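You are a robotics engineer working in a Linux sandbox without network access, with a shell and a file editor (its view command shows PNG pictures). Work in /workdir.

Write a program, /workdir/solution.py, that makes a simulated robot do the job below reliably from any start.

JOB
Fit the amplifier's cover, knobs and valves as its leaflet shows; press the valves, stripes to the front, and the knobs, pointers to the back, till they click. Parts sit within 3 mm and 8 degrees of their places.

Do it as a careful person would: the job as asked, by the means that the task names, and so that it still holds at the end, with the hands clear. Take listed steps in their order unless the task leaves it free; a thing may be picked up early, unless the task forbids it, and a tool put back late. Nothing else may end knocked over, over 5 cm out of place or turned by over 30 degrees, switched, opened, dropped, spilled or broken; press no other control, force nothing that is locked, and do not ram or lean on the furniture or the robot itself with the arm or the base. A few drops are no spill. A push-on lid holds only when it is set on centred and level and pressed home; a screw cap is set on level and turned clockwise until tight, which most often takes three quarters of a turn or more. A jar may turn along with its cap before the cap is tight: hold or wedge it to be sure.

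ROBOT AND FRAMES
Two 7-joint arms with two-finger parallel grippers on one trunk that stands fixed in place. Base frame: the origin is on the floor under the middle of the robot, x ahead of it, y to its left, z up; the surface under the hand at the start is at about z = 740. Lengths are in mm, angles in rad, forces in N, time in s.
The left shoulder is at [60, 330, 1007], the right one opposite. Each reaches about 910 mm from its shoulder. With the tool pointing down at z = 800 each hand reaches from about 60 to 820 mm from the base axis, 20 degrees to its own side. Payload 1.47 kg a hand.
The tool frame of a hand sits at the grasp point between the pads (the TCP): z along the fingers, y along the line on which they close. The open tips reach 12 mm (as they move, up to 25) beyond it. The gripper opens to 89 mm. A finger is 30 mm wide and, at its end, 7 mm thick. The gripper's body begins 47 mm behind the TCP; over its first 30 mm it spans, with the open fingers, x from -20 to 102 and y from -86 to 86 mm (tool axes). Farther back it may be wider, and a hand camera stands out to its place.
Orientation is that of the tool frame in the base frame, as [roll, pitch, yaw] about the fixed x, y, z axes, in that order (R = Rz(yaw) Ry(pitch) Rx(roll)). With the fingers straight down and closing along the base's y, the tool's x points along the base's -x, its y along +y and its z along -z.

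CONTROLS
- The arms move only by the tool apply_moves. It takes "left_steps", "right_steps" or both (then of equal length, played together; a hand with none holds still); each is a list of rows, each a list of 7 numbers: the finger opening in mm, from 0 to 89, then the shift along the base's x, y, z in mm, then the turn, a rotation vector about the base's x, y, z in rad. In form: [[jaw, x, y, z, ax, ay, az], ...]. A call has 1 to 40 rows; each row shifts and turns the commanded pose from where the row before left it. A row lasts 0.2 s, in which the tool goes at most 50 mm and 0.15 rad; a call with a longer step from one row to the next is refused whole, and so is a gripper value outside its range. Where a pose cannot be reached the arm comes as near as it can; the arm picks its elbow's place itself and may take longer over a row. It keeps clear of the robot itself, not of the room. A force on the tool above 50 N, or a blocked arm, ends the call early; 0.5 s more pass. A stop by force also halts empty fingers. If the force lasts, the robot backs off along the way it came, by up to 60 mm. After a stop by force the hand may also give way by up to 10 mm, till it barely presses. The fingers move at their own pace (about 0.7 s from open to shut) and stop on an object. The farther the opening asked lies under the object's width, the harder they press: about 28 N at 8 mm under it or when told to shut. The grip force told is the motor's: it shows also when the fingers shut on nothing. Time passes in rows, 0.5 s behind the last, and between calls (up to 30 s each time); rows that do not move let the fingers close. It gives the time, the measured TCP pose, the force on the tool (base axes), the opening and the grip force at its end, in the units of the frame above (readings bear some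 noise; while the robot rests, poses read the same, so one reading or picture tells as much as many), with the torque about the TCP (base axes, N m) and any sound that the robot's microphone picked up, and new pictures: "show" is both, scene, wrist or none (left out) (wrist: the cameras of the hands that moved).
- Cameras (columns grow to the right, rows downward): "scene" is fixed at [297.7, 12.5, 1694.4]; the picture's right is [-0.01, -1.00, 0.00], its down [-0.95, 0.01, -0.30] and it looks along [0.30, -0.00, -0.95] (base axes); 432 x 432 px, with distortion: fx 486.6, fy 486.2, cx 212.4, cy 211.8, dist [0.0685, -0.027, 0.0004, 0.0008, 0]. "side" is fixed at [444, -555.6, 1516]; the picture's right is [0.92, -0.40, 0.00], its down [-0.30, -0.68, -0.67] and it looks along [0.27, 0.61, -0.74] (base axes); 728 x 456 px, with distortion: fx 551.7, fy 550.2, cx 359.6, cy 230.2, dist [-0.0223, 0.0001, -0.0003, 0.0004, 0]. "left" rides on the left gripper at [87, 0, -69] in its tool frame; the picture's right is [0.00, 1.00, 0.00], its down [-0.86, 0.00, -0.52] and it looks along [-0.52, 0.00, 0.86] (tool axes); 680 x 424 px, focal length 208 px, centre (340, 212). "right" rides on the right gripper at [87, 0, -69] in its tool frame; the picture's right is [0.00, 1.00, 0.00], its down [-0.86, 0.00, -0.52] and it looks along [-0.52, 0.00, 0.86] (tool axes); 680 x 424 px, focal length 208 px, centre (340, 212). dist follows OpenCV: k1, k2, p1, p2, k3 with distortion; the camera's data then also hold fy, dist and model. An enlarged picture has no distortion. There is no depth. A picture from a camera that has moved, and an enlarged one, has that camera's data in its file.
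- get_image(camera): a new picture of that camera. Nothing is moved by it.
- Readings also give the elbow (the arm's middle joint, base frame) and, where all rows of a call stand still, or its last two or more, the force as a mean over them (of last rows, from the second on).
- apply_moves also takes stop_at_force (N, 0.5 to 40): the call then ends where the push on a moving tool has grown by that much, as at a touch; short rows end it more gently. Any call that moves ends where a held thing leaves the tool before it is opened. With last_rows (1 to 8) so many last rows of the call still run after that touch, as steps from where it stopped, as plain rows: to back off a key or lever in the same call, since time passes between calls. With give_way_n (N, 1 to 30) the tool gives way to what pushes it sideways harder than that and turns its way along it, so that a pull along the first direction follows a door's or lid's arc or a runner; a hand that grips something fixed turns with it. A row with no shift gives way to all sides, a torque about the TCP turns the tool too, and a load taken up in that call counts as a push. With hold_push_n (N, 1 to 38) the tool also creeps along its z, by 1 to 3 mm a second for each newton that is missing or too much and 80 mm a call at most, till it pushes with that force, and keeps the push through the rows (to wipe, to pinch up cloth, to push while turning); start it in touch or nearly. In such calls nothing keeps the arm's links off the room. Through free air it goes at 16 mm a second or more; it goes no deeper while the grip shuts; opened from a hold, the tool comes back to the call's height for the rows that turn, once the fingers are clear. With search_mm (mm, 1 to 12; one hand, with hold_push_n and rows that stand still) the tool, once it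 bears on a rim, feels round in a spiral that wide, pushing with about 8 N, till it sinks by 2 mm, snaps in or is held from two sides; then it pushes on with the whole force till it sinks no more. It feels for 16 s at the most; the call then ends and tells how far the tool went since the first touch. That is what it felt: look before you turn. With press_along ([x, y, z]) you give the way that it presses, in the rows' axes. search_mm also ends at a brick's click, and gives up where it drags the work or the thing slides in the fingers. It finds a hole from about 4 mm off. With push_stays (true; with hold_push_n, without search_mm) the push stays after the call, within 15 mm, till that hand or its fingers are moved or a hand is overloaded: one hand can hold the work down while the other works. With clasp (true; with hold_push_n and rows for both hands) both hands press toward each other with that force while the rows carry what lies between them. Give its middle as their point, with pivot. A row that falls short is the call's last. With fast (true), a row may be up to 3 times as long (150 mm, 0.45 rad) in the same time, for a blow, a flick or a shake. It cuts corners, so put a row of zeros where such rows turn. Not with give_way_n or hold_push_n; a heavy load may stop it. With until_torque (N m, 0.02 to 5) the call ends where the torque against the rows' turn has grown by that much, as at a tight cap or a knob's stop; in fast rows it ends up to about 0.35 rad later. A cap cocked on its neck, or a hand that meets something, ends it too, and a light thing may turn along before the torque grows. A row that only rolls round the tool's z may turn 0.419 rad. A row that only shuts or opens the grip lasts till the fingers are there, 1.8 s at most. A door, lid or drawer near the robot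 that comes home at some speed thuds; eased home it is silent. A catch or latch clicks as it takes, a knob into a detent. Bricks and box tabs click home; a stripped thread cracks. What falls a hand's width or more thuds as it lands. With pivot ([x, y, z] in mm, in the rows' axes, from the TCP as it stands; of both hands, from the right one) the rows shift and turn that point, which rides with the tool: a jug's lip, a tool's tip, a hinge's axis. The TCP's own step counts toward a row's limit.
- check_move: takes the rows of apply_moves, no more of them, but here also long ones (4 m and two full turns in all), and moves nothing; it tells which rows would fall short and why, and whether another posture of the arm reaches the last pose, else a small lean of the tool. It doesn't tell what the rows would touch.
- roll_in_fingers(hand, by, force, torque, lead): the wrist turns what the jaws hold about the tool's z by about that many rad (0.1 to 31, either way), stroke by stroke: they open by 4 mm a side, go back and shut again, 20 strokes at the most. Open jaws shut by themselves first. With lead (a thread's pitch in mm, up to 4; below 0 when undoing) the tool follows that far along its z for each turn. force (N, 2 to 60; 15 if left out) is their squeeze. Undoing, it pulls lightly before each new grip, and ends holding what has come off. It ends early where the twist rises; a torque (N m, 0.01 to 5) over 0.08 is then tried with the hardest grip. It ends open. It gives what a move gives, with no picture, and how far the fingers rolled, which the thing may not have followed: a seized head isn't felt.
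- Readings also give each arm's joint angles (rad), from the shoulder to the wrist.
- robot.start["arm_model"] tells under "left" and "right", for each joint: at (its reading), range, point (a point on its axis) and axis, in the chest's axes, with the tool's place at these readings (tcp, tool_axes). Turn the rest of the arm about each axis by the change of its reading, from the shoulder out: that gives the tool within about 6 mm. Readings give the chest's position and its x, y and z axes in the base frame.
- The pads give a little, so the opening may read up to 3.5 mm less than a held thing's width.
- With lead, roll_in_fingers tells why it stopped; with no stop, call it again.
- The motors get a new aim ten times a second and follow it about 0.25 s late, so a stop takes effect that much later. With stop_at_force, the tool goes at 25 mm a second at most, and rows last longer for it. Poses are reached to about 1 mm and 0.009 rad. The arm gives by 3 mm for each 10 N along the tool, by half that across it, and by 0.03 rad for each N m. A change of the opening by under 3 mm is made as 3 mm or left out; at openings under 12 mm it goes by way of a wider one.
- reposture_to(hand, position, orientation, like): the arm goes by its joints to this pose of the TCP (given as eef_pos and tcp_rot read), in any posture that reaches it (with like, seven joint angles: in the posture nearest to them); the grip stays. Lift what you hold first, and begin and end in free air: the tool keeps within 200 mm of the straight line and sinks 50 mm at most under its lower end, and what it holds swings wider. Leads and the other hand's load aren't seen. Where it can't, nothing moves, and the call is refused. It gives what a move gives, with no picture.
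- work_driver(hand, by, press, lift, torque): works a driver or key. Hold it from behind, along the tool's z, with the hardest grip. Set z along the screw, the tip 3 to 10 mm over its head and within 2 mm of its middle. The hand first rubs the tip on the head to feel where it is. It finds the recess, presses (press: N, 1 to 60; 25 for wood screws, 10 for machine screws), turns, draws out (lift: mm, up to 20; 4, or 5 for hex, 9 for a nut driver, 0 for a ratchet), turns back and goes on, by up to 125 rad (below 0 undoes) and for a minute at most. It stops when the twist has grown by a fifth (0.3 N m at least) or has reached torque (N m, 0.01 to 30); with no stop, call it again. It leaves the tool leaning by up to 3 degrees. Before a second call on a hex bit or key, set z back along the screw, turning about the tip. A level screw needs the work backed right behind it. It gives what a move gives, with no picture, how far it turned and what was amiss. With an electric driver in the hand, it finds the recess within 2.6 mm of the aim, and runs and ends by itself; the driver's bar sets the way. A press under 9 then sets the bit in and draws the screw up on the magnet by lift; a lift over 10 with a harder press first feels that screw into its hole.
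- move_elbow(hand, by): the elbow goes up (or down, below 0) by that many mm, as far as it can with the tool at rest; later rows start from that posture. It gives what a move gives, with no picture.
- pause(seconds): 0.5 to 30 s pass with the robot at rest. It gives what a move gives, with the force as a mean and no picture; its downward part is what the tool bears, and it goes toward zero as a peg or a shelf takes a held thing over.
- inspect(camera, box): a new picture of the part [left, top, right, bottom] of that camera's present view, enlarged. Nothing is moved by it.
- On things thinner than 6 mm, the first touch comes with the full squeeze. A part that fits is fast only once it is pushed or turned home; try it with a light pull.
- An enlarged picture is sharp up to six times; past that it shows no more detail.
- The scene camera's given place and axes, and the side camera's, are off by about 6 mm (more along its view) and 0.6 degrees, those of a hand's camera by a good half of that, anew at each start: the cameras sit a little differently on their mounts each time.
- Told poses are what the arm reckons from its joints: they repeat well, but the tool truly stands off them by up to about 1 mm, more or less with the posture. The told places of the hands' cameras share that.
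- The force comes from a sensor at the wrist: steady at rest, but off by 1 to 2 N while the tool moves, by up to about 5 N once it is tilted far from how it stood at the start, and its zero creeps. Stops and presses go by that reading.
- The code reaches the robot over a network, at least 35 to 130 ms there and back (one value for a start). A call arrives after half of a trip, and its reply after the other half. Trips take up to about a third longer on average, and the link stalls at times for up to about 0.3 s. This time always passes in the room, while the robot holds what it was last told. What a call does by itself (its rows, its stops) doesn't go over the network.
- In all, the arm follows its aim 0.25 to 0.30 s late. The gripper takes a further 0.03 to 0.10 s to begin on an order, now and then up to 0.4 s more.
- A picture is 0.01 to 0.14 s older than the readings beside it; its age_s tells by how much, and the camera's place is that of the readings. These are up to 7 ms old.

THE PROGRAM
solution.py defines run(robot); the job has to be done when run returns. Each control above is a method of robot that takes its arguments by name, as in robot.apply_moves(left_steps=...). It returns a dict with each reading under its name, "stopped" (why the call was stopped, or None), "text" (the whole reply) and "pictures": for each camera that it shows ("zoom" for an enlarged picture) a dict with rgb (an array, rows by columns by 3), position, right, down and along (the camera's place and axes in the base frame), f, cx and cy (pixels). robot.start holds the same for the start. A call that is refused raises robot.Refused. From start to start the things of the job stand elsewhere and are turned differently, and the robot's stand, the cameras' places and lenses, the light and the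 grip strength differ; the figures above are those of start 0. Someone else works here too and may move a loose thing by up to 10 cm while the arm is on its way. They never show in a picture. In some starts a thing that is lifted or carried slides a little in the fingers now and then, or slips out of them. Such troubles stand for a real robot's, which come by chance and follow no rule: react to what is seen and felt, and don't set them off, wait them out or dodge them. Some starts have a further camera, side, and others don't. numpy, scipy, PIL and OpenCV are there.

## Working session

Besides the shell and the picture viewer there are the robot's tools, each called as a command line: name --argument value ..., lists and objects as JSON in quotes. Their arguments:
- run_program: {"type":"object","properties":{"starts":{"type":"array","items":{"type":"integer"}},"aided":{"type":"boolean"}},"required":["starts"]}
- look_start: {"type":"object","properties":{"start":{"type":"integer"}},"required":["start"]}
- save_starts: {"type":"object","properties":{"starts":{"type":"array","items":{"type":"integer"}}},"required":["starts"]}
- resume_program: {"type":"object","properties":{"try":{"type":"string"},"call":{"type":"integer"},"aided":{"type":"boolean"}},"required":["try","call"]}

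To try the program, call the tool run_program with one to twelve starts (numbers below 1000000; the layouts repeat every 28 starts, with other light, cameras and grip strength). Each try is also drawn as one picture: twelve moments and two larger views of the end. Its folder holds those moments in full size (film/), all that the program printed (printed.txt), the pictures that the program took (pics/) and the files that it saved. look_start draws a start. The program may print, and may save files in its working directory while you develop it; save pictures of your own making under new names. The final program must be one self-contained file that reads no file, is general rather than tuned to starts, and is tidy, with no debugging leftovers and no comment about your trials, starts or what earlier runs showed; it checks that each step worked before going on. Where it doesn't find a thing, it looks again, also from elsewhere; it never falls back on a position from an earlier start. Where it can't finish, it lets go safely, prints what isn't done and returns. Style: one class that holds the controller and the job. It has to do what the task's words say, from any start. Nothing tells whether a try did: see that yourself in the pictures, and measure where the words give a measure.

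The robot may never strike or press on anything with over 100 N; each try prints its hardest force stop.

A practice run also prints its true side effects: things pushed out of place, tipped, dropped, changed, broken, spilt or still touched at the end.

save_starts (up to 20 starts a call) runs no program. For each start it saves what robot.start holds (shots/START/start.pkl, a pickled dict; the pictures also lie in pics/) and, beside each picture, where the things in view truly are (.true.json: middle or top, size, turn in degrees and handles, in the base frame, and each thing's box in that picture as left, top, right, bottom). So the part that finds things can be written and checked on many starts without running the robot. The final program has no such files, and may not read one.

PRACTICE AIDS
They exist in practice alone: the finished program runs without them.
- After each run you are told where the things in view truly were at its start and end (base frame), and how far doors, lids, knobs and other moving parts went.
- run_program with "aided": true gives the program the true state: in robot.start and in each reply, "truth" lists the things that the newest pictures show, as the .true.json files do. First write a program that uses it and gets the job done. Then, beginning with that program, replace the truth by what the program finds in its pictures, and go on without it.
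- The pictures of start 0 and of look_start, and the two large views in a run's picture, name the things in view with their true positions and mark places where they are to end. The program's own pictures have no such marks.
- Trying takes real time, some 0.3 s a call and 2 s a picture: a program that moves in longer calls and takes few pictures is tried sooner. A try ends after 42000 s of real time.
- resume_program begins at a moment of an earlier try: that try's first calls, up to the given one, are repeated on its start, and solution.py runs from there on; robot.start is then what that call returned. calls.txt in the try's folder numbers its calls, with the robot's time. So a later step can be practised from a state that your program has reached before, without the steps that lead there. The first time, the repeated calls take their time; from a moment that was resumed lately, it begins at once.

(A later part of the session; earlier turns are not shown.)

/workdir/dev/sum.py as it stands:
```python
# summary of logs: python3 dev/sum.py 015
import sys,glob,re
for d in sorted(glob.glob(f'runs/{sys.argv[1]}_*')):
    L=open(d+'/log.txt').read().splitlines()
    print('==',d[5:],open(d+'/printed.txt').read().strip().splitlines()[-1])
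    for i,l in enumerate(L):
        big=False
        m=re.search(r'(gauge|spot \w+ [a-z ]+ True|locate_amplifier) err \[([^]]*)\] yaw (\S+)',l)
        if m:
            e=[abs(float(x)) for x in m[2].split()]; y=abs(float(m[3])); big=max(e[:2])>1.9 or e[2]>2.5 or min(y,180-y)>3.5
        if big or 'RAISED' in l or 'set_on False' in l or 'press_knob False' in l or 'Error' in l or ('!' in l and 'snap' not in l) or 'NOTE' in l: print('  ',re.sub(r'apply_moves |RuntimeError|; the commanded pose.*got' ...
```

run_program --starts '[3,4,5,6,7,8,9,10,12]' --aided true

```text
start 3: the program ran to its end; ended at 601 s after 468 calls; force stops 0; side effects: va small0 is still touched; picture: runs/019_start3/film.png
truly, at the start (base frame, mm): valve amplifier middle [686.0, 49.0, 783.0], turned -5.0 degrees; transformer cover middle [740.0, -138.0, 763.0], turned -95.0 degrees; large valve middle [805.0, 229.0, 790.0], turned -29.0 degrees; large valve middle [665.0, 175.0, 790.0], turned -124.0 degrees; rectifier valve middle [735.0, 202.0, 782.0], turned -99.0 degrees; small valve middle [626.0, -98.0, 777.0], turned -47.0 degrees; small valve middle [566.0, -90.0, 777.0], turned -132.0 degrees; control knob middle [670.0, -166.0, 749.0], turned -131.0 degrees; control knob middle [593.0, -196.0, 749.0], turned -46.0 degrees; gauze panel middle [612.0, -300.0, 787.0], turned -90.0 degrees; short valve holder middle [596.0, -94.0, 748.0], turned -97.0 degrees; gauze panel middle [654.0, -300.0, 787.0], turned -90.0 degrees
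truly, at the end (base frame, mm): valve amplifier middle [686.0, 49.0, 783.0], turned -5.0 degrees; transformer cover middle [690.0, 85.0, 807.0], turned -6.0 degrees; large valve middle [751.0, 73.0, 829.0], turned -5.0 degrees; large valve middle [627.0, 85.0, 829.0], turned -5.0 degrees; rectifier valve middle [735.0, 202.0, 782.0], turned -99.0 degrees; small valve middle [646.0, 34.0, 847.0], turned -6.0 degrees; small valve middle [566.0, -90.0, 777.0], turned -132.0 degrees; control knob middle [752.0, -3.0, 793.0], turned -5.0 degrees; control knob middle [612.0, 10.0, 793.0], turned -4.0 degrees; short valve holder middle [596.0, -94.0, 748.0], turned -97.0 degrees; long valve holder middle [735.0, 202.0, 748.0], turned -69.0 degrees; leaflet middle [958.0, 57.0, 873.0], turned -91.0 degrees; gauze panel middle [654.0, -300.0, 787.0], turned -90.0 degrees; gauze panel middle [612.0, -300.0, 787.0], turned -90.0 degrees; gauze panel middle [696.0, -300.0, 787.0], turned -90.0 degrees; thumb nut middle [569.0, -490.0, 748.0], turned -90.0 degrees
the small valve didn't go into its seat
filled 5 calls 468 t 601.3

start 4: the program ran to its end; ended at 555 s after 426 calls; force stops 0; side effects: va large1 is still touched; picture: runs/019_start4/film.png
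truly, at the start (base frame, mm): valve amplifier middle [633.0, -1.0, 783.0], turned -106.0 degrees; transformer cover middle [416.0, 21.0, 763.0], turned 139.0 degrees; large valve middle [621.0, 174.0, 790.0], turned -55.0 degrees; large valve middle [472.0, 187.0, 790.0], turned -150.0 degrees; rectifier valve middle [547.0, 181.0, 782.0], turned -125.0 degrees; small valve middle [666.0, -158.0, 777.0], turned -38.0 degrees; small valve middle [606.0, -160.0, 777.0], turned -123.0 degrees; control knob middle [641.0, -242.0, 749.0], turned -151.0 degrees; control knob middle [469.0, -111.0, 749.0], turned 0.0 degrees; gauze panel middle [562.0, -350.0, 787.0], turned -90.0 degrees; gauze panel middle [604.0, -350.0, 787.0], turned -90.0 degrees; short valve holder middle [636.0, -159.0, 748.0], turned -88.0 degrees; gauze panel middle [646.0, -350.0, 787.0], turned -90.0 degrees; long valve holder middle [547.0, 181.0, 748.0], turned -95.0 degrees; panel holder middle [625.0, -350.0, 748.0], turned -90.0 degrees; gauze panel middle [688.0, -350.0, 787.0], turned -90.0 degrees
truly, at the end (base frame, mm): valve amplifier middle [633.0, -1.0, 783.0], turned -106.0 degrees; transformer cover middle [668.0, -11.0, 807.0], turned 74.0 degrees; large valve middle [679.0, 50.0, 829.0], turned -107.0 degrees; large valve middle [645.0, -68.0, 854.0], turned -104.0 degrees; rectifier valve middle [547.0, 181.0, 782.0], turned -125.0 degrees; small valve middle [666.0, -158.0, 777.0], turned -38.0 degrees; small valve middle [606.0, -160.0, 777.0], turned -123.0 degrees; control knob middle [570.0, -56.0, 793.0], turned -106.0 degrees; control knob middle [608.0, 79.0, 793.0], turned -110.0 degrees; short valve holder middle [636.0, -159.0, 748.0], turned -88.0 degrees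; leaflet middle [914.0, 8.0, 873.0], turned -95.0 degrees; gauze panel middle [646.0, -350.0, 787.0], turned -90.0 degrees; long valve holder middle [547.0, 181.0, 748.0], turned -95.0 degrees; gauze panel middle [604.0, -350.0, 787.0], turned -90.0 degrees; gauze panel middle [688.0, -350.0, 787.0], turned -90.0 degrees; gauze panel middle [562.0, -350.0, 787.0], turned -90.0 degrees
the large valve didn't go into its seat
filled 4 calls 426 t 554.6

start 5: the program ran to its end; ended at 641 s after 444 calls; force stops 0; side effects: none; picture: runs/019_start5/film.png
truly, at the start (base frame, mm): valve amplifier middle [503.0, 93.0, 783.0], turned 179.0 degrees; transformer cover middle [659.0, 9.0, 763.0], turned 64.0 degrees; large valve middle [685.0, 211.0, 790.0], turned -59.0 degrees; large valve middle [537.0, 236.0, 790.0], turned -154.0 degrees; rectifier valve middle [611.0, 223.0, 782.0], turned -129.0 degrees; small valve middle [493.0, -95.0, 777.0], turned -39.0 degrees; small valve middle [433.0, -96.0, 777.0], turned -124.0 degrees; control knob middle [627.0, -186.0, 749.0], turned -154.0 degrees; control knob middle [595.0, -119.0, 749.0], turned -29.0 degrees; gauze panel middle [512.0, -300.0, 787.0], turned -90.0 degrees; short valve holder middle [463.0, -95.0, 748.0], turned -89.0 degrees; gauze panel middle [554.0, -300.0, 787.0], turned -90.0 degrees; gauze panel middle [596.0, -300.0, 787.0], turned -90.0 degrees; gauze panel middle [638.0, -300.0, 787.0], turned -90.0 degrees; panel holder middle [575.0, -300.0, 748.0], turned -90.0 degrees; thumb nut middle [469.0, -420.0, 748.0], turned -90.0 degrees
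truly, at the end (base frame, mm): valve amplifier middle [503.0, 93.0, 783.0], turned 179.0 degrees; transformer cover middle [503.0, 56.0, 807.0], turned -1.0 degrees; large valve middle [564.0, 62.0, 829.0], turned 179.0 degrees; large valve middle [440.0, 64.0, 829.0], turned 179.0 degrees; rectifier valve middle [504.0, 135.0, 821.0], turned 180.0 degrees; small valve middle [463.0, 112.0, 817.0], turned 179.0 degrees; small valve middle [543.0, 110.0, 817.0], turned 179.0 degrees; control knob middle [434.0, 140.0, 793.0], turned -178.0 degrees; control knob middle [574.0, 138.0, 793.0], turned 178.0 degrees; thumb nut middle [469.0, -490.0, 748.0], turned -90.0 degrees; thumb nut middle [469.0, -420.0, 748.0], turned -90.0 degrees; cheese safe frame middle [578.0, -455.0, 797.0], turned -90.0 degrees; gauze panel middle [512.0, -300.0, 787.0], turned -90.0 degrees; gauze panel middle [554.0, -300.0, 787.0], turned -90.0 degrees; gauze panel middle [596.0, -300.0, 787.0], turned -90.0 degrees; panel holder middle [575.0, -300.0, 748.0], turned -90.0 degrees
filled 8 calls 444 t 641.4

start 6: the program ran to its end; ended at 643 s after 461 calls; force stops 0; side effects: va small1 is still touched; picture: runs/019_start6/film.png
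truly, at the start (base frame, mm): valve amplifier middle [443.0, -49.0, 783.0], turned -28.0 degrees; transformer cover middle [648.0, -204.0, 763.0], turned -143.0 degrees; large valve middle [624.0, 95.0, 790.0], turned 121.0 degrees; large valve middle [488.0, 111.0, 790.0], turned 56.0 degrees; rectifier valve middle [556.0, 103.0, 782.0], turned -124.0 degrees; small valve middle [570.0, -200.0, 777.0], turned -40.0 degrees; small valve middle [510.0, -200.0, 777.0], turned -125.0 degrees; control knob middle [675.0, -277.0, 749.0], turned -148.0 degrees; control knob middle [575.0, -284.0, 749.0], turned -53.0 degrees; long valve holder middle [556.0, 103.0, 748.0], turned -94.0 degrees; gauze panel middle [512.0, -400.0, 787.0], turned -90.0 degrees; short valve holder middle [540.0, -200.0, 748.0], turned -90.0 degrees; gauze panel middle [554.0, -400.0, 787.0], turned -90.0 degrees; gauze panel middle [596.0, -400.0, 787.0], turned -90.0 degrees; panel holder middle [575.0, -400.0, 748.0], turned -90.0 degrees; gauze panel middle [638.0, -400.0, 787.0], turned -90.0 degrees
truly, at the end (base frame, mm): valve amplifier middle [443.0, -49.0, 783.0], turned -28.0 degrees; transformer cover middle [460.0, -17.0, 807.0], turned 152.0 degrees; large valve middle [403.0, 6.0, 829.0], turned -28.0 degrees; large valve middle [512.0, -52.0, 829.0], turned -28.0 degrees; rectifier valve middle [556.0, 103.0, 782.0], turned -124.0 degrees; small valve middle [570.0, -200.0, 777.0], turned -40.0 degrees; small valve middle [471.0, -84.0, 847.0], turned -28.0 degrees; control knob middle [360.0, -57.0, 793.0], turned -28.0 degrees; control knob middle [483.0, -123.0, 793.0], turned -29.0 degrees; short valve holder middle [540.0, -200.0, 748.0], turned -90.0 degrees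; long valve holder middle [556.0, 103.0, 748.0], turned -94.0 degrees; gauze panel middle [512.0, -400.0, 787.0], turned -90.0 degrees; gauze panel middle [554.0, -400.0, 787.0], turned -90.0 degrees; gauze panel middle [596.0, -400.0, 787.0], turned -90.0 degrees; panel holder middle [575.0, -400.0, 748.0], turned -90.0 degrees; gauze panel middle [638.0, -400.0, 787.0], turned -90.0 degrees
the small valve didn't go into its seat
filled 5 calls 461 t 642.8

start 7: the program ran to its end; ended at 642 s after 421 calls; force stops 0; side effects: none; picture: runs/019_start7/film.png
truly, at the start (base frame, mm): valve amplifier middle [502.0, -15.0, 783.0], turned -157.0 degrees; transformer cover middle [708.0, -47.0, 763.0], turned -114.0 degrees; large valve middle [637.0, 196.0, 790.0], turned -47.0 degrees; large valve middle [488.0, 188.0, 790.0], turned -142.0 degrees; rectifier valve middle [563.0, 192.0, 782.0], turned -117.0 degrees; small valve middle [620.0, -150.0, 777.0], turned -40.0 degrees; small valve middle [560.0, -150.0, 777.0], turned -125.0 degrees; control knob middle [618.0, -233.0, 749.0], turned 38.0 degrees; control knob middle [440.0, -171.0, 749.0], turned -24.0 degrees; long valve holder middle [563.0, 192.0, 748.0], turned -87.0 degrees; gauze panel middle [562.0, -350.0, 787.0], turned -90.0 degrees; short valve holder middle [590.0, -150.0, 748.0], turned -90.0 degrees; gauze panel middle [604.0, -350.0, 787.0], turned -90.0 degrees; gauze panel middle [646.0, -350.0, 787.0], turned -90.0 degrees; panel holder middle [625.0, -350.0, 748.0], turned -90.0 degrees; gauze panel middle [688.0, -350.0, 787.0], turned -90.0 degrees
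truly, at the end (base frame, mm): valve amplifier middle [502.0, -15.0, 783.0], turned -157.0 degrees; transformer cover middle [516.0, -48.0, 807.0], turned -157.0 degrees; large valve middle [457.0, -66.0, 829.0], turned -157.0 degrees; large valve middle [571.0, -18.0, 829.0], turned -157.0 degrees; rectifier valve middle [486.0, 24.0, 821.0], turned -157.0 degrees; small valve middle [532.0, 18.0, 817.0], turned -157.0 degrees; small valve middle [459.0, -13.0, 817.0], turned -158.0 degrees; control knob middle [420.0, 1.0, 793.0], turned -158.0 degrees; control knob middle [549.0, 55.0, 793.0], turned -160.0 degrees; thumb nut middle [519.0, -470.0, 748.0], turned -90.0 degrees; thumb nut middle [519.0, -540.0, 748.0], turned -90.0 degrees; gauze panel middle [562.0, -350.0, 787.0], turned -90.0 degrees; gauze panel middle [604.0, -350.0, 787.0], turned -90.0 degrees; cheese safe frame middle [628.0, -505.0, 797.0], turned -90.0 degrees; gauze panel middle [646.0, -350.0, 787.0], turned -90.0 degrees; panel holder middle [625.0, -350.0, 748.0], turned -90.0 degrees
filled 8 calls 421 t 642.3

start 8: the program ran to its end; ended at 714 s after 476 calls; force stops 0; side effects: none; picture: runs/019_start8/film.png
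truly, at the start (base frame, mm): valve amplifier middle [696.0, 71.0, 783.0], turned -87.0 degrees; transformer cover middle [523.0, 80.0, 763.0], turned 149.0 degrees; large valve middle [704.0, 233.0, 790.0], turned -47.0 degrees; large valve middle [554.0, 226.0, 790.0], turned -142.0 degrees; rectifier valve middle [629.0, 229.0, 782.0], turned -117.0 degrees; small valve middle [783.0, -72.0, 777.0], turned -37.0 degrees; small valve middle [723.0, -76.0, 777.0], turned -122.0 degrees; control knob middle [665.0, -133.0, 749.0], turned -154.0 degrees; control knob middle [474.0, -93.0, 749.0], turned -31.0 degrees; gauze panel middle [612.0, -300.0, 787.0], turned -90.0 degrees
truly, at the end (base frame, mm): valve amplifier middle [697.0, 71.0, 783.0], turned -87.0 degrees; transformer cover middle [733.0, 72.0, 807.0], turned 93.0 degrees; large valve middle [723.0, 134.0, 829.0], turned -87.0 degrees; large valve middle [730.0, 10.0, 829.0], turned -87.0 degrees; rectifier valve middle [655.0, 69.0, 821.0], turned -87.0 degrees; small valve middle [676.0, 110.0, 817.0], turned -88.0 degrees; small valve middle [680.0, 30.0, 817.0], turned -87.0 degrees; control knob middle [654.0, -1.0, 793.0], turned -86.0 degrees; control knob middle [647.0, 138.0, 793.0], turned -91.0 degrees; thumb nut middle [569.0, -490.0, 748.0], turned -90.0 degrees; thumb nut middle [569.0, -420.0, 748.0], turned -90.0 degrees; gauze panel middle [612.0, -300.0, 787.0], turned -90.0 degrees; cheese safe frame middle [678.0, -455.0, 797.0], turned -90.0 degrees; gauze panel middle [654.0, -300.0, 787.0], turned -90.0 degrees
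filled 8 calls 476 t 713.8

start 9: the program ran to its end; ended at 109 s after 63 calls; force stops 0; side effects: va cover is still touched; picture: runs/019_start9/film.png
truly, at the start (base frame, mm): valve amplifier middle [690.0, -86.0, 783.0], turned -92.0 degrees; transformer cover middle [722.0, 181.0, 763.0], turned 38.0 degrees; large valve middle [628.0, 112.0, 790.0], turned -84.0 degrees; large valve middle [504.0, 197.0, 790.0], turned -179.0 degrees; rectifier valve middle [566.0, 154.0, 782.0], turned -154.0 degrees; small valve middle [534.0, -90.0, 777.0], turned -77.0 degrees; small valve middle [486.0, -54.0, 777.0], turned -162.0 degrees; control knob middle [568.0, -175.0, 749.0], turned -133.0 degrees; control knob middle [443.0, -185.0, 749.0], turned -66.0 degrees; gauze panel middle [512.0, -300.0, 787.0], turned -90.0 degrees; gauze panel middle [554.0, -300.0, 787.0], turned -90.0 degrees; short valve holder middle [510.0, -72.0, 748.0], turned -127.0 degrees; gauze panel middle [596.0, -300.0, 787.0], turned -90.0 degrees; long valve holder middle [566.0, 154.0, 748.0], turned -124.0 degrees; panel holder middle [575.0, -300.0, 748.0], turned -90.0 degrees; gauze panel middle [638.0, -300.0, 787.0], turned -90.0 degrees
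truly, at the end (base frame, mm): valve amplifier middle [690.0, -86.0, 783.0], turned -92.0 degrees; transformer cover middle [730.0, -86.0, 890.0], turned 88.0 degrees; large valve middle [628.0, 112.0, 790.0], turned -84.0 degrees; large valve middle [504.0, 197.0, 790.0], turned -179.0 degrees; rectifier valve middle [566.0, 154.0, 782.0], turned -154.0 degrees; small valve middle [534.0, -90.0, 777.0], turned -77.0 degrees; small valve middle [486.0, -54.0, 777.0], turned -162.0 degrees; control knob middle [568.0, -175.0, 749.0], turned -133.0 degrees; control knob middle [443.0, -185.0, 749.0], turned -66.0 degrees; leaflet middle [892.0, 41.0, 873.0], turned -90.0 degrees; gauze panel middle [638.0, -300.0, 787.0], turned -90.0 degrees; short valve holder middle [510.0, -72.0, 748.0], turned -127.0 degrees; gauze panel middle [596.0, -300.0, 787.0], turned -90.0 degrees; thumb nut middle [469.0, -490.0, 748.0], turned -90.0 degrees; gauze panel middle [554.0, -300.0, 787.0], turned -90.0 degrees; thumb nut middle [469.0, -420.0, 748.0], turned -90.0 degrees
the amplifier isn't where it was seen
filled 0 calls 63 t 107.8

start 10: the program ran to its end; ended at 641 s after 442 calls; force stops 0; side effects: none; picture: runs/019_start10/film.png
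truly, at the start (base frame, mm): valve amplifier middle [600.0, 52.0, 783.0], turned 24.0 degrees; transformer cover middle [772.0, -158.0, 763.0], turned 178.0 degrees; large valve middle [767.0, 206.0, 790.0], turned -53.0 degrees; large valve middle [617.0, 214.0, 790.0], turned -148.0 degrees; rectifier valve middle [692.0, 210.0, 782.0], turned -123.0 degrees; small valve middle [707.0, -96.0, 777.0], turned -36.0 degrees; small valve middle [647.0, -100.0, 777.0], turned -121.0 degrees; control knob middle [783.0, -51.0, 749.0], turned -142.0 degrees; control knob middle [672.0, -182.0, 749.0], turned -68.0 degrees; thumb nut middle [569.0, -490.0, 748.0], turned -90.0 degrees; long valve holder middle [692.0, 210.0, 748.0], turned -93.0 degrees; thumb nut middle [569.0, -420.0, 748.0], turned -90.0 degrees; cheese safe frame middle [678.0, -455.0, 797.0], turned -90.0 degrees
truly, at the end (base frame, mm): valve amplifier middle [600.0, 52.0, 783.0], turned 24.0 degrees; transformer cover middle [586.0, 85.0, 807.0], turned -156.0 degrees; large valve middle [645.0, 104.0, 829.0], turned 24.0 degrees; large valve middle [531.0, 55.0, 829.0], turned 24.0 degrees; rectifier valve middle [617.0, 14.0, 821.0], turned 24.0 degrees; small valve middle [570.0, 19.0, 817.0], turned 24.0 degrees; small valve middle [644.0, 51.0, 817.0], turned 24.0 degrees; control knob middle [554.0, -18.0, 793.0], turned 24.0 degrees; control knob middle [683.0, 38.0, 793.0], turned 23.0 degrees; thumb nut middle [569.0, -490.0, 748.0], turned -90.0 degrees; thumb nut middle [569.0, -420.0, 748.0], turned -90.0 degrees; gauze panel middle [612.0, -300.0, 787.0], turned -90.0 degrees; cheese safe frame middle [678.0, -455.0, 797.0], turned -90.0 degrees; gauze panel middle [654.0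, -300.0, 787.0], turned -90.0 degrees
filled 8 calls 442 t 640.6

start 12: the program ran to its end; ended at 586 s after 393 calls; force stops 0; side effects: va red is still touched; picture: runs/019_start12/film.png
truly, at the start (base frame, mm): valve amplifier middle [691.0, 296.0, 783.0], turned 70.0 degrees; transformer cover middle [480.0, 107.0, 763.0], turned -81.0 degrees; large valve middle [626.0, 465.0, 790.0], turned -45.0 degrees; large valve middle [476.0, 452.0, 790.0], turned -140.0 degrees; rectifier valve middle [551.0, 459.0, 782.0], turned -115.0 degrees; small valve middle [537.0, 211.0, 777.0], turned -44.0 degrees; small valve middle [478.0, 216.0, 777.0], turned -129.0 degrees; control knob middle [697.0, 52.0, 749.0], turned -121.0 degrees; control knob middle [649.0, 137.0, 749.0], turned -60.0 degrees; gauze panel middle [562.0, -50.0, 787.0], turned -90.0 degrees; gauze panel middle [604.0, -50.0, 787.0], turned -90.0 degrees; gauze panel middle [646.0, -50.0, 787.0], turned -90.0 degrees; panel holder middle [625.0, -50.0, 748.0], turned -90.0 degrees; thumb nut middle [519.0, -170.0, 748.0], turned -90.0 degrees; gauze panel middle [688.0, -50.0, 787.0], turned -90.0 degrees; short valve holder middle [508.0, 213.0, 748.0], turned -94.0 degrees
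truly, at the end (base frame, mm): valve amplifier middle [691.0, 296.0, 783.0], turned 70.0 degrees; transformer cover middle [657.0, 308.0, 807.0], turned -109.0 degrees; large valve middle [683.0, 364.0, 829.0], turned 69.0 degrees; large valve middle [641.0, 248.0, 829.0], turned 71.0 degrees; rectifier valve middle [731.0, 282.0, 924.0], turned 76.0 degrees; small valve middle [694.0, 252.0, 817.0], turned 69.0 degrees; small valve middle [721.0, 327.0, 817.0], turned 70.0 degrees; control knob middle [710.0, 214.0, 793.0], turned 70.0 degrees; control knob middle [758.0, 346.0, 793.0], turned 73.0 degrees; leaflet middle [937.0, 307.0, 873.0], turned -91.0 degrees; short valve holder middle [508.0, 213.0, 748.0], turned -94.0 degrees; long valve holder middle [551.0, 459.0, 748.0], turned -85.0 degrees; gauze panel middle [688.0, -50.0, 787.0], turned -90.0 degrees; gauze panel middle [646.0, -50.0, 787.0], turned -90.0 degrees; gauze panel middle [604.0, -50.0, 787.0], turned -90.0 degrees; panel holder middle [625.0, -50.0, 748.0], turned -90.0 degrees
the rectifier valve isn't in the fingers as it should be
filled 7 calls 393 t 586.3
```

```bash
cd /workdir && wc -l src/* dev/* && python3 dev/sum.py 019 330
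```

```text
    232 src/0_head.py
    150 src/1_arm.py
    154 src/2_plan.py
    280 src/3_see.py
    176 src/4_find.py
    239 src/5_job.py
   2963 dev/ampviews.pkl
     39 dev/base.py
      4 dev/build.sh
     19 dev/cam.py
     24 dev/collect1.py
     62 dev/dbg.py
     20 dev/e1.py
     67 dev/geo1.py
     45 dev/geo2.py
     51 dev/geo3.py
     18 dev/lay.py
     11 dev/mont.py
     32 dev/off.py
     27 dev/plantest.py
     12 dev/resume.py
     12 dev/show.py
     11 dev/snap.py
     10 dev/sub.py
     11 dev/sum.py
     12 dev/t_c.py
     21 dev/t_cal.py
     11 dev/t_cal2.py
     27 dev/t_cal3.py
     11 dev/t_calz.py
      7 dev/t_crop.py
     23 dev/t_spot.py
     20 dev/t_survey.py
     22 dev/t_survey2.py
   4823 total
== 019_start10 filled 8 calls 442 t 640.6
== 019_start12 filled 7 calls 393 t 586.3
   [93] gauge err [-0.   0.6  0.3] yaw -3.7 tilt 1/2 change [ 0.2  0.  -0.3  0.2 -1.3  2.6] w24.5 q0.95 
   [393] gauge RAISED ("the rectifier valve isn't in the fingers as it should be") q0.19
== 019_start3 filled 5 calls 468 t 601.3
   [336] gauge err [ -0.8   1.7 -11. ] yaw 0.7 tilt 0/1 change [ 0.8  0.9 11.6 -0.2 -0.2  0. ] w20.7 q0.38 
   [359] set_on False  
   [363] gauge err [  0.2   1.4 -20.7] yaw 0.8 tilt 0/2 change [ 0.5 -0.7  9.4 -0.  -0.3  0. ] w20.7 q0.36 
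   [382] set_on False  
   [386] gauge err [  1.    1.6 -20.3] yaw 0.8 tilt 2/2 change [-1.8 -0.1  0.2 -0.  -2.1  0. ] w20.7 q0.36 
   [405] set_on False  
   [409] gauge err [ -0.1  -0.3 -21. ] yaw 0.7 tilt 3/4 change [ 2.3  0.1 -0.3 -0.1  2.6  0. ] w20.7 q0.39 
   [425] set_on False  
   [429] gauge err [  0.2   1.9 -20.4] yaw 0.7 tilt 2/1 change [-1.8  0.   0.2 -0.  -2.2  0. ] w20.7 q0.39 
   [444] set_on False  
   [448] gauge err [  0.7   1.  -21. ] yaw 0.7 tilt 0/4 change [ 0.4 -0.2 -0.1  0.1  0.4 -0. ] w20.7 q0.41 
   [467] set_on False  
== 019_start4 filled 4 calls 426 t 554.6
   [103] gauge err [-0.4  0.4 -0.5] yaw 3.6 tilt 2/0 change [-0.1  0.2 -0.2 -0.2 -1.9 -2.2] w24.3 q0.92 
   [108] gauge err [-0.3  0.5  0.2] yaw 4.1 tilt 1/2 change [-0.1  0.  -0.2 -0.1 -1.5 -0.8] w24.3 q0.95 
   [180] set_on False  
   [329] set_on False  
   [349] set_on False  
   [371] set_on False  
   [389] set_on False  
   [405] set_on False  
   [425] set_on False  
== 019_start5 filled 8 calls 444 t 641.4
   [106] gauge err [-0.1  2.   0. ] yaw 1.2 tilt 2/0 change [ 0.3  0.1 -0.2 -0.1 -1.4 -0.7] w24.8 q0.83 
   [308] spot right small valve True err [0.2 2.1 0.5] yaw 1.3 tilt 0/0 q0.88 
   [331] gauge err [-1.1  0.2 -6. ] yaw 0.1 tilt 1/0 change [-0.5 -0.4  6.3 -0.  -0.5 -0. ] w20.8 q0.39 
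== 019_start6 filled 5 calls 461 t 642.8
   [330] gauge err [ -0.5   0.8 -20.1] yaw -0.4 tilt 0/1 change [ 1.9 -0.  20.5  0.  -0.3 -0. ] w20.8 q0.37 
   [349] set_on False  
   [353] gauge err [ -0.1   0.5 -20.6] yaw -0.3 tilt 1/2 change [-1.2 -0.1  0.1  0.1 -1.4 -0. ] w20.8 q0.42 
   [372] set_on False  
   [376] gauge err [ -0.2   3.  -20.1] yaw -0.4 tilt 4/3 change [-3.4  0.2  0.3 -0.1 -4.1  0. ] w20.8 q0.42 
   [391] set_on False  
   [395] gauge err [ -0.3  -0.3 -20.1] yaw -0.3 tilt 1/7 change [ 1.  -0.  -0.  -0.   1.1  0. ] w20.8 q0.45 
   [414] set_on False  
   [418] gauge err [ -0.5  -0.9 -20.2] yaw -0.4 tilt 3/7 change [ 2.  -0.  -0.2  0.   2.4  0. ] w20.8 q0.42 
   [437] set_on False  
   [441] gauge err [ -0.4   0.4 -20.7] yaw -0.3 tilt 0/4 change [ 0.2  0.  -0.1 -0.   0.3  0. ] w20.8 q0.38 
   [460] set_on False  
== 019_start7 filled 8 calls 421 t 642.3
== 019_start8 filled 8 calls 476 t 713.8
   [105] gauge err [-0.2 -0.2 -0.4] yaw 4.2 tilt 2/0 change [-0.4  0.  -0.2 -0.2 -2.1 -2.5] w24.4 q0.86 
   [109] gauge err [ 0.7  0.3 -0.3] yaw 3.7 tilt 1/2 change [-0.  -0.1 -0.1  0.  -1.2 -0. ] w24.4 q0.89 
   [121] set_on False  
   [126] gauge err [ 0.5 -0.8  0.3] yaw 3.8 tilt 0/3 change [ 0.2  0.2 -0.1  0.  -0.2  0. ] w24.4 q0.83 
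   [179] locate_amplifier err [2.1 0.1 0. ] yaw -0.3 tilt 0/0 [698.11, 71.1] q0.90 
   [182] locate_amplifier err [ 2.2 -0.3  0. ] yaw -0.3 tilt 0/0 [698.2, 70.74] q0.86 
   [343] gauge err [ 2.3 -0.2 -0.2] yaw -0.4 tilt 1/1 change [ 0.4  0.1 -0.3 -0.1  0.5 -0.9] w20.9 q0.83 
   [392] locate_amplifier err [ 2.  -0.5  0. ] yaw -0.3 tilt 0/0 [698.01, 70.48] q0.81 
== 019_start9 filled 0 calls 63 t 107.8
   [30] spot left cover True err [-2.2  1.4  0.4] yaw -179.5 tilt 0/0 q0.67 
   [41] gauge err [-3.4 -0.9 -5.5] yaw 179.8 tilt 4/0 change [-12.3   1.5  17.4  -0.1  -3.8  -0.2] w55.9 q0.65 
   [46] gauge err [-4.5 -1.5 -5.8] yaw 179.4 tilt 3/4 change [-1.6  0.1 -1.1 -0.  -2.7  0.3] w55.9 q0.80 
   [58] set_on False  
   [63] locate_amplifier RAISED ("the amplifier isn't where it was seen") q0.13
```

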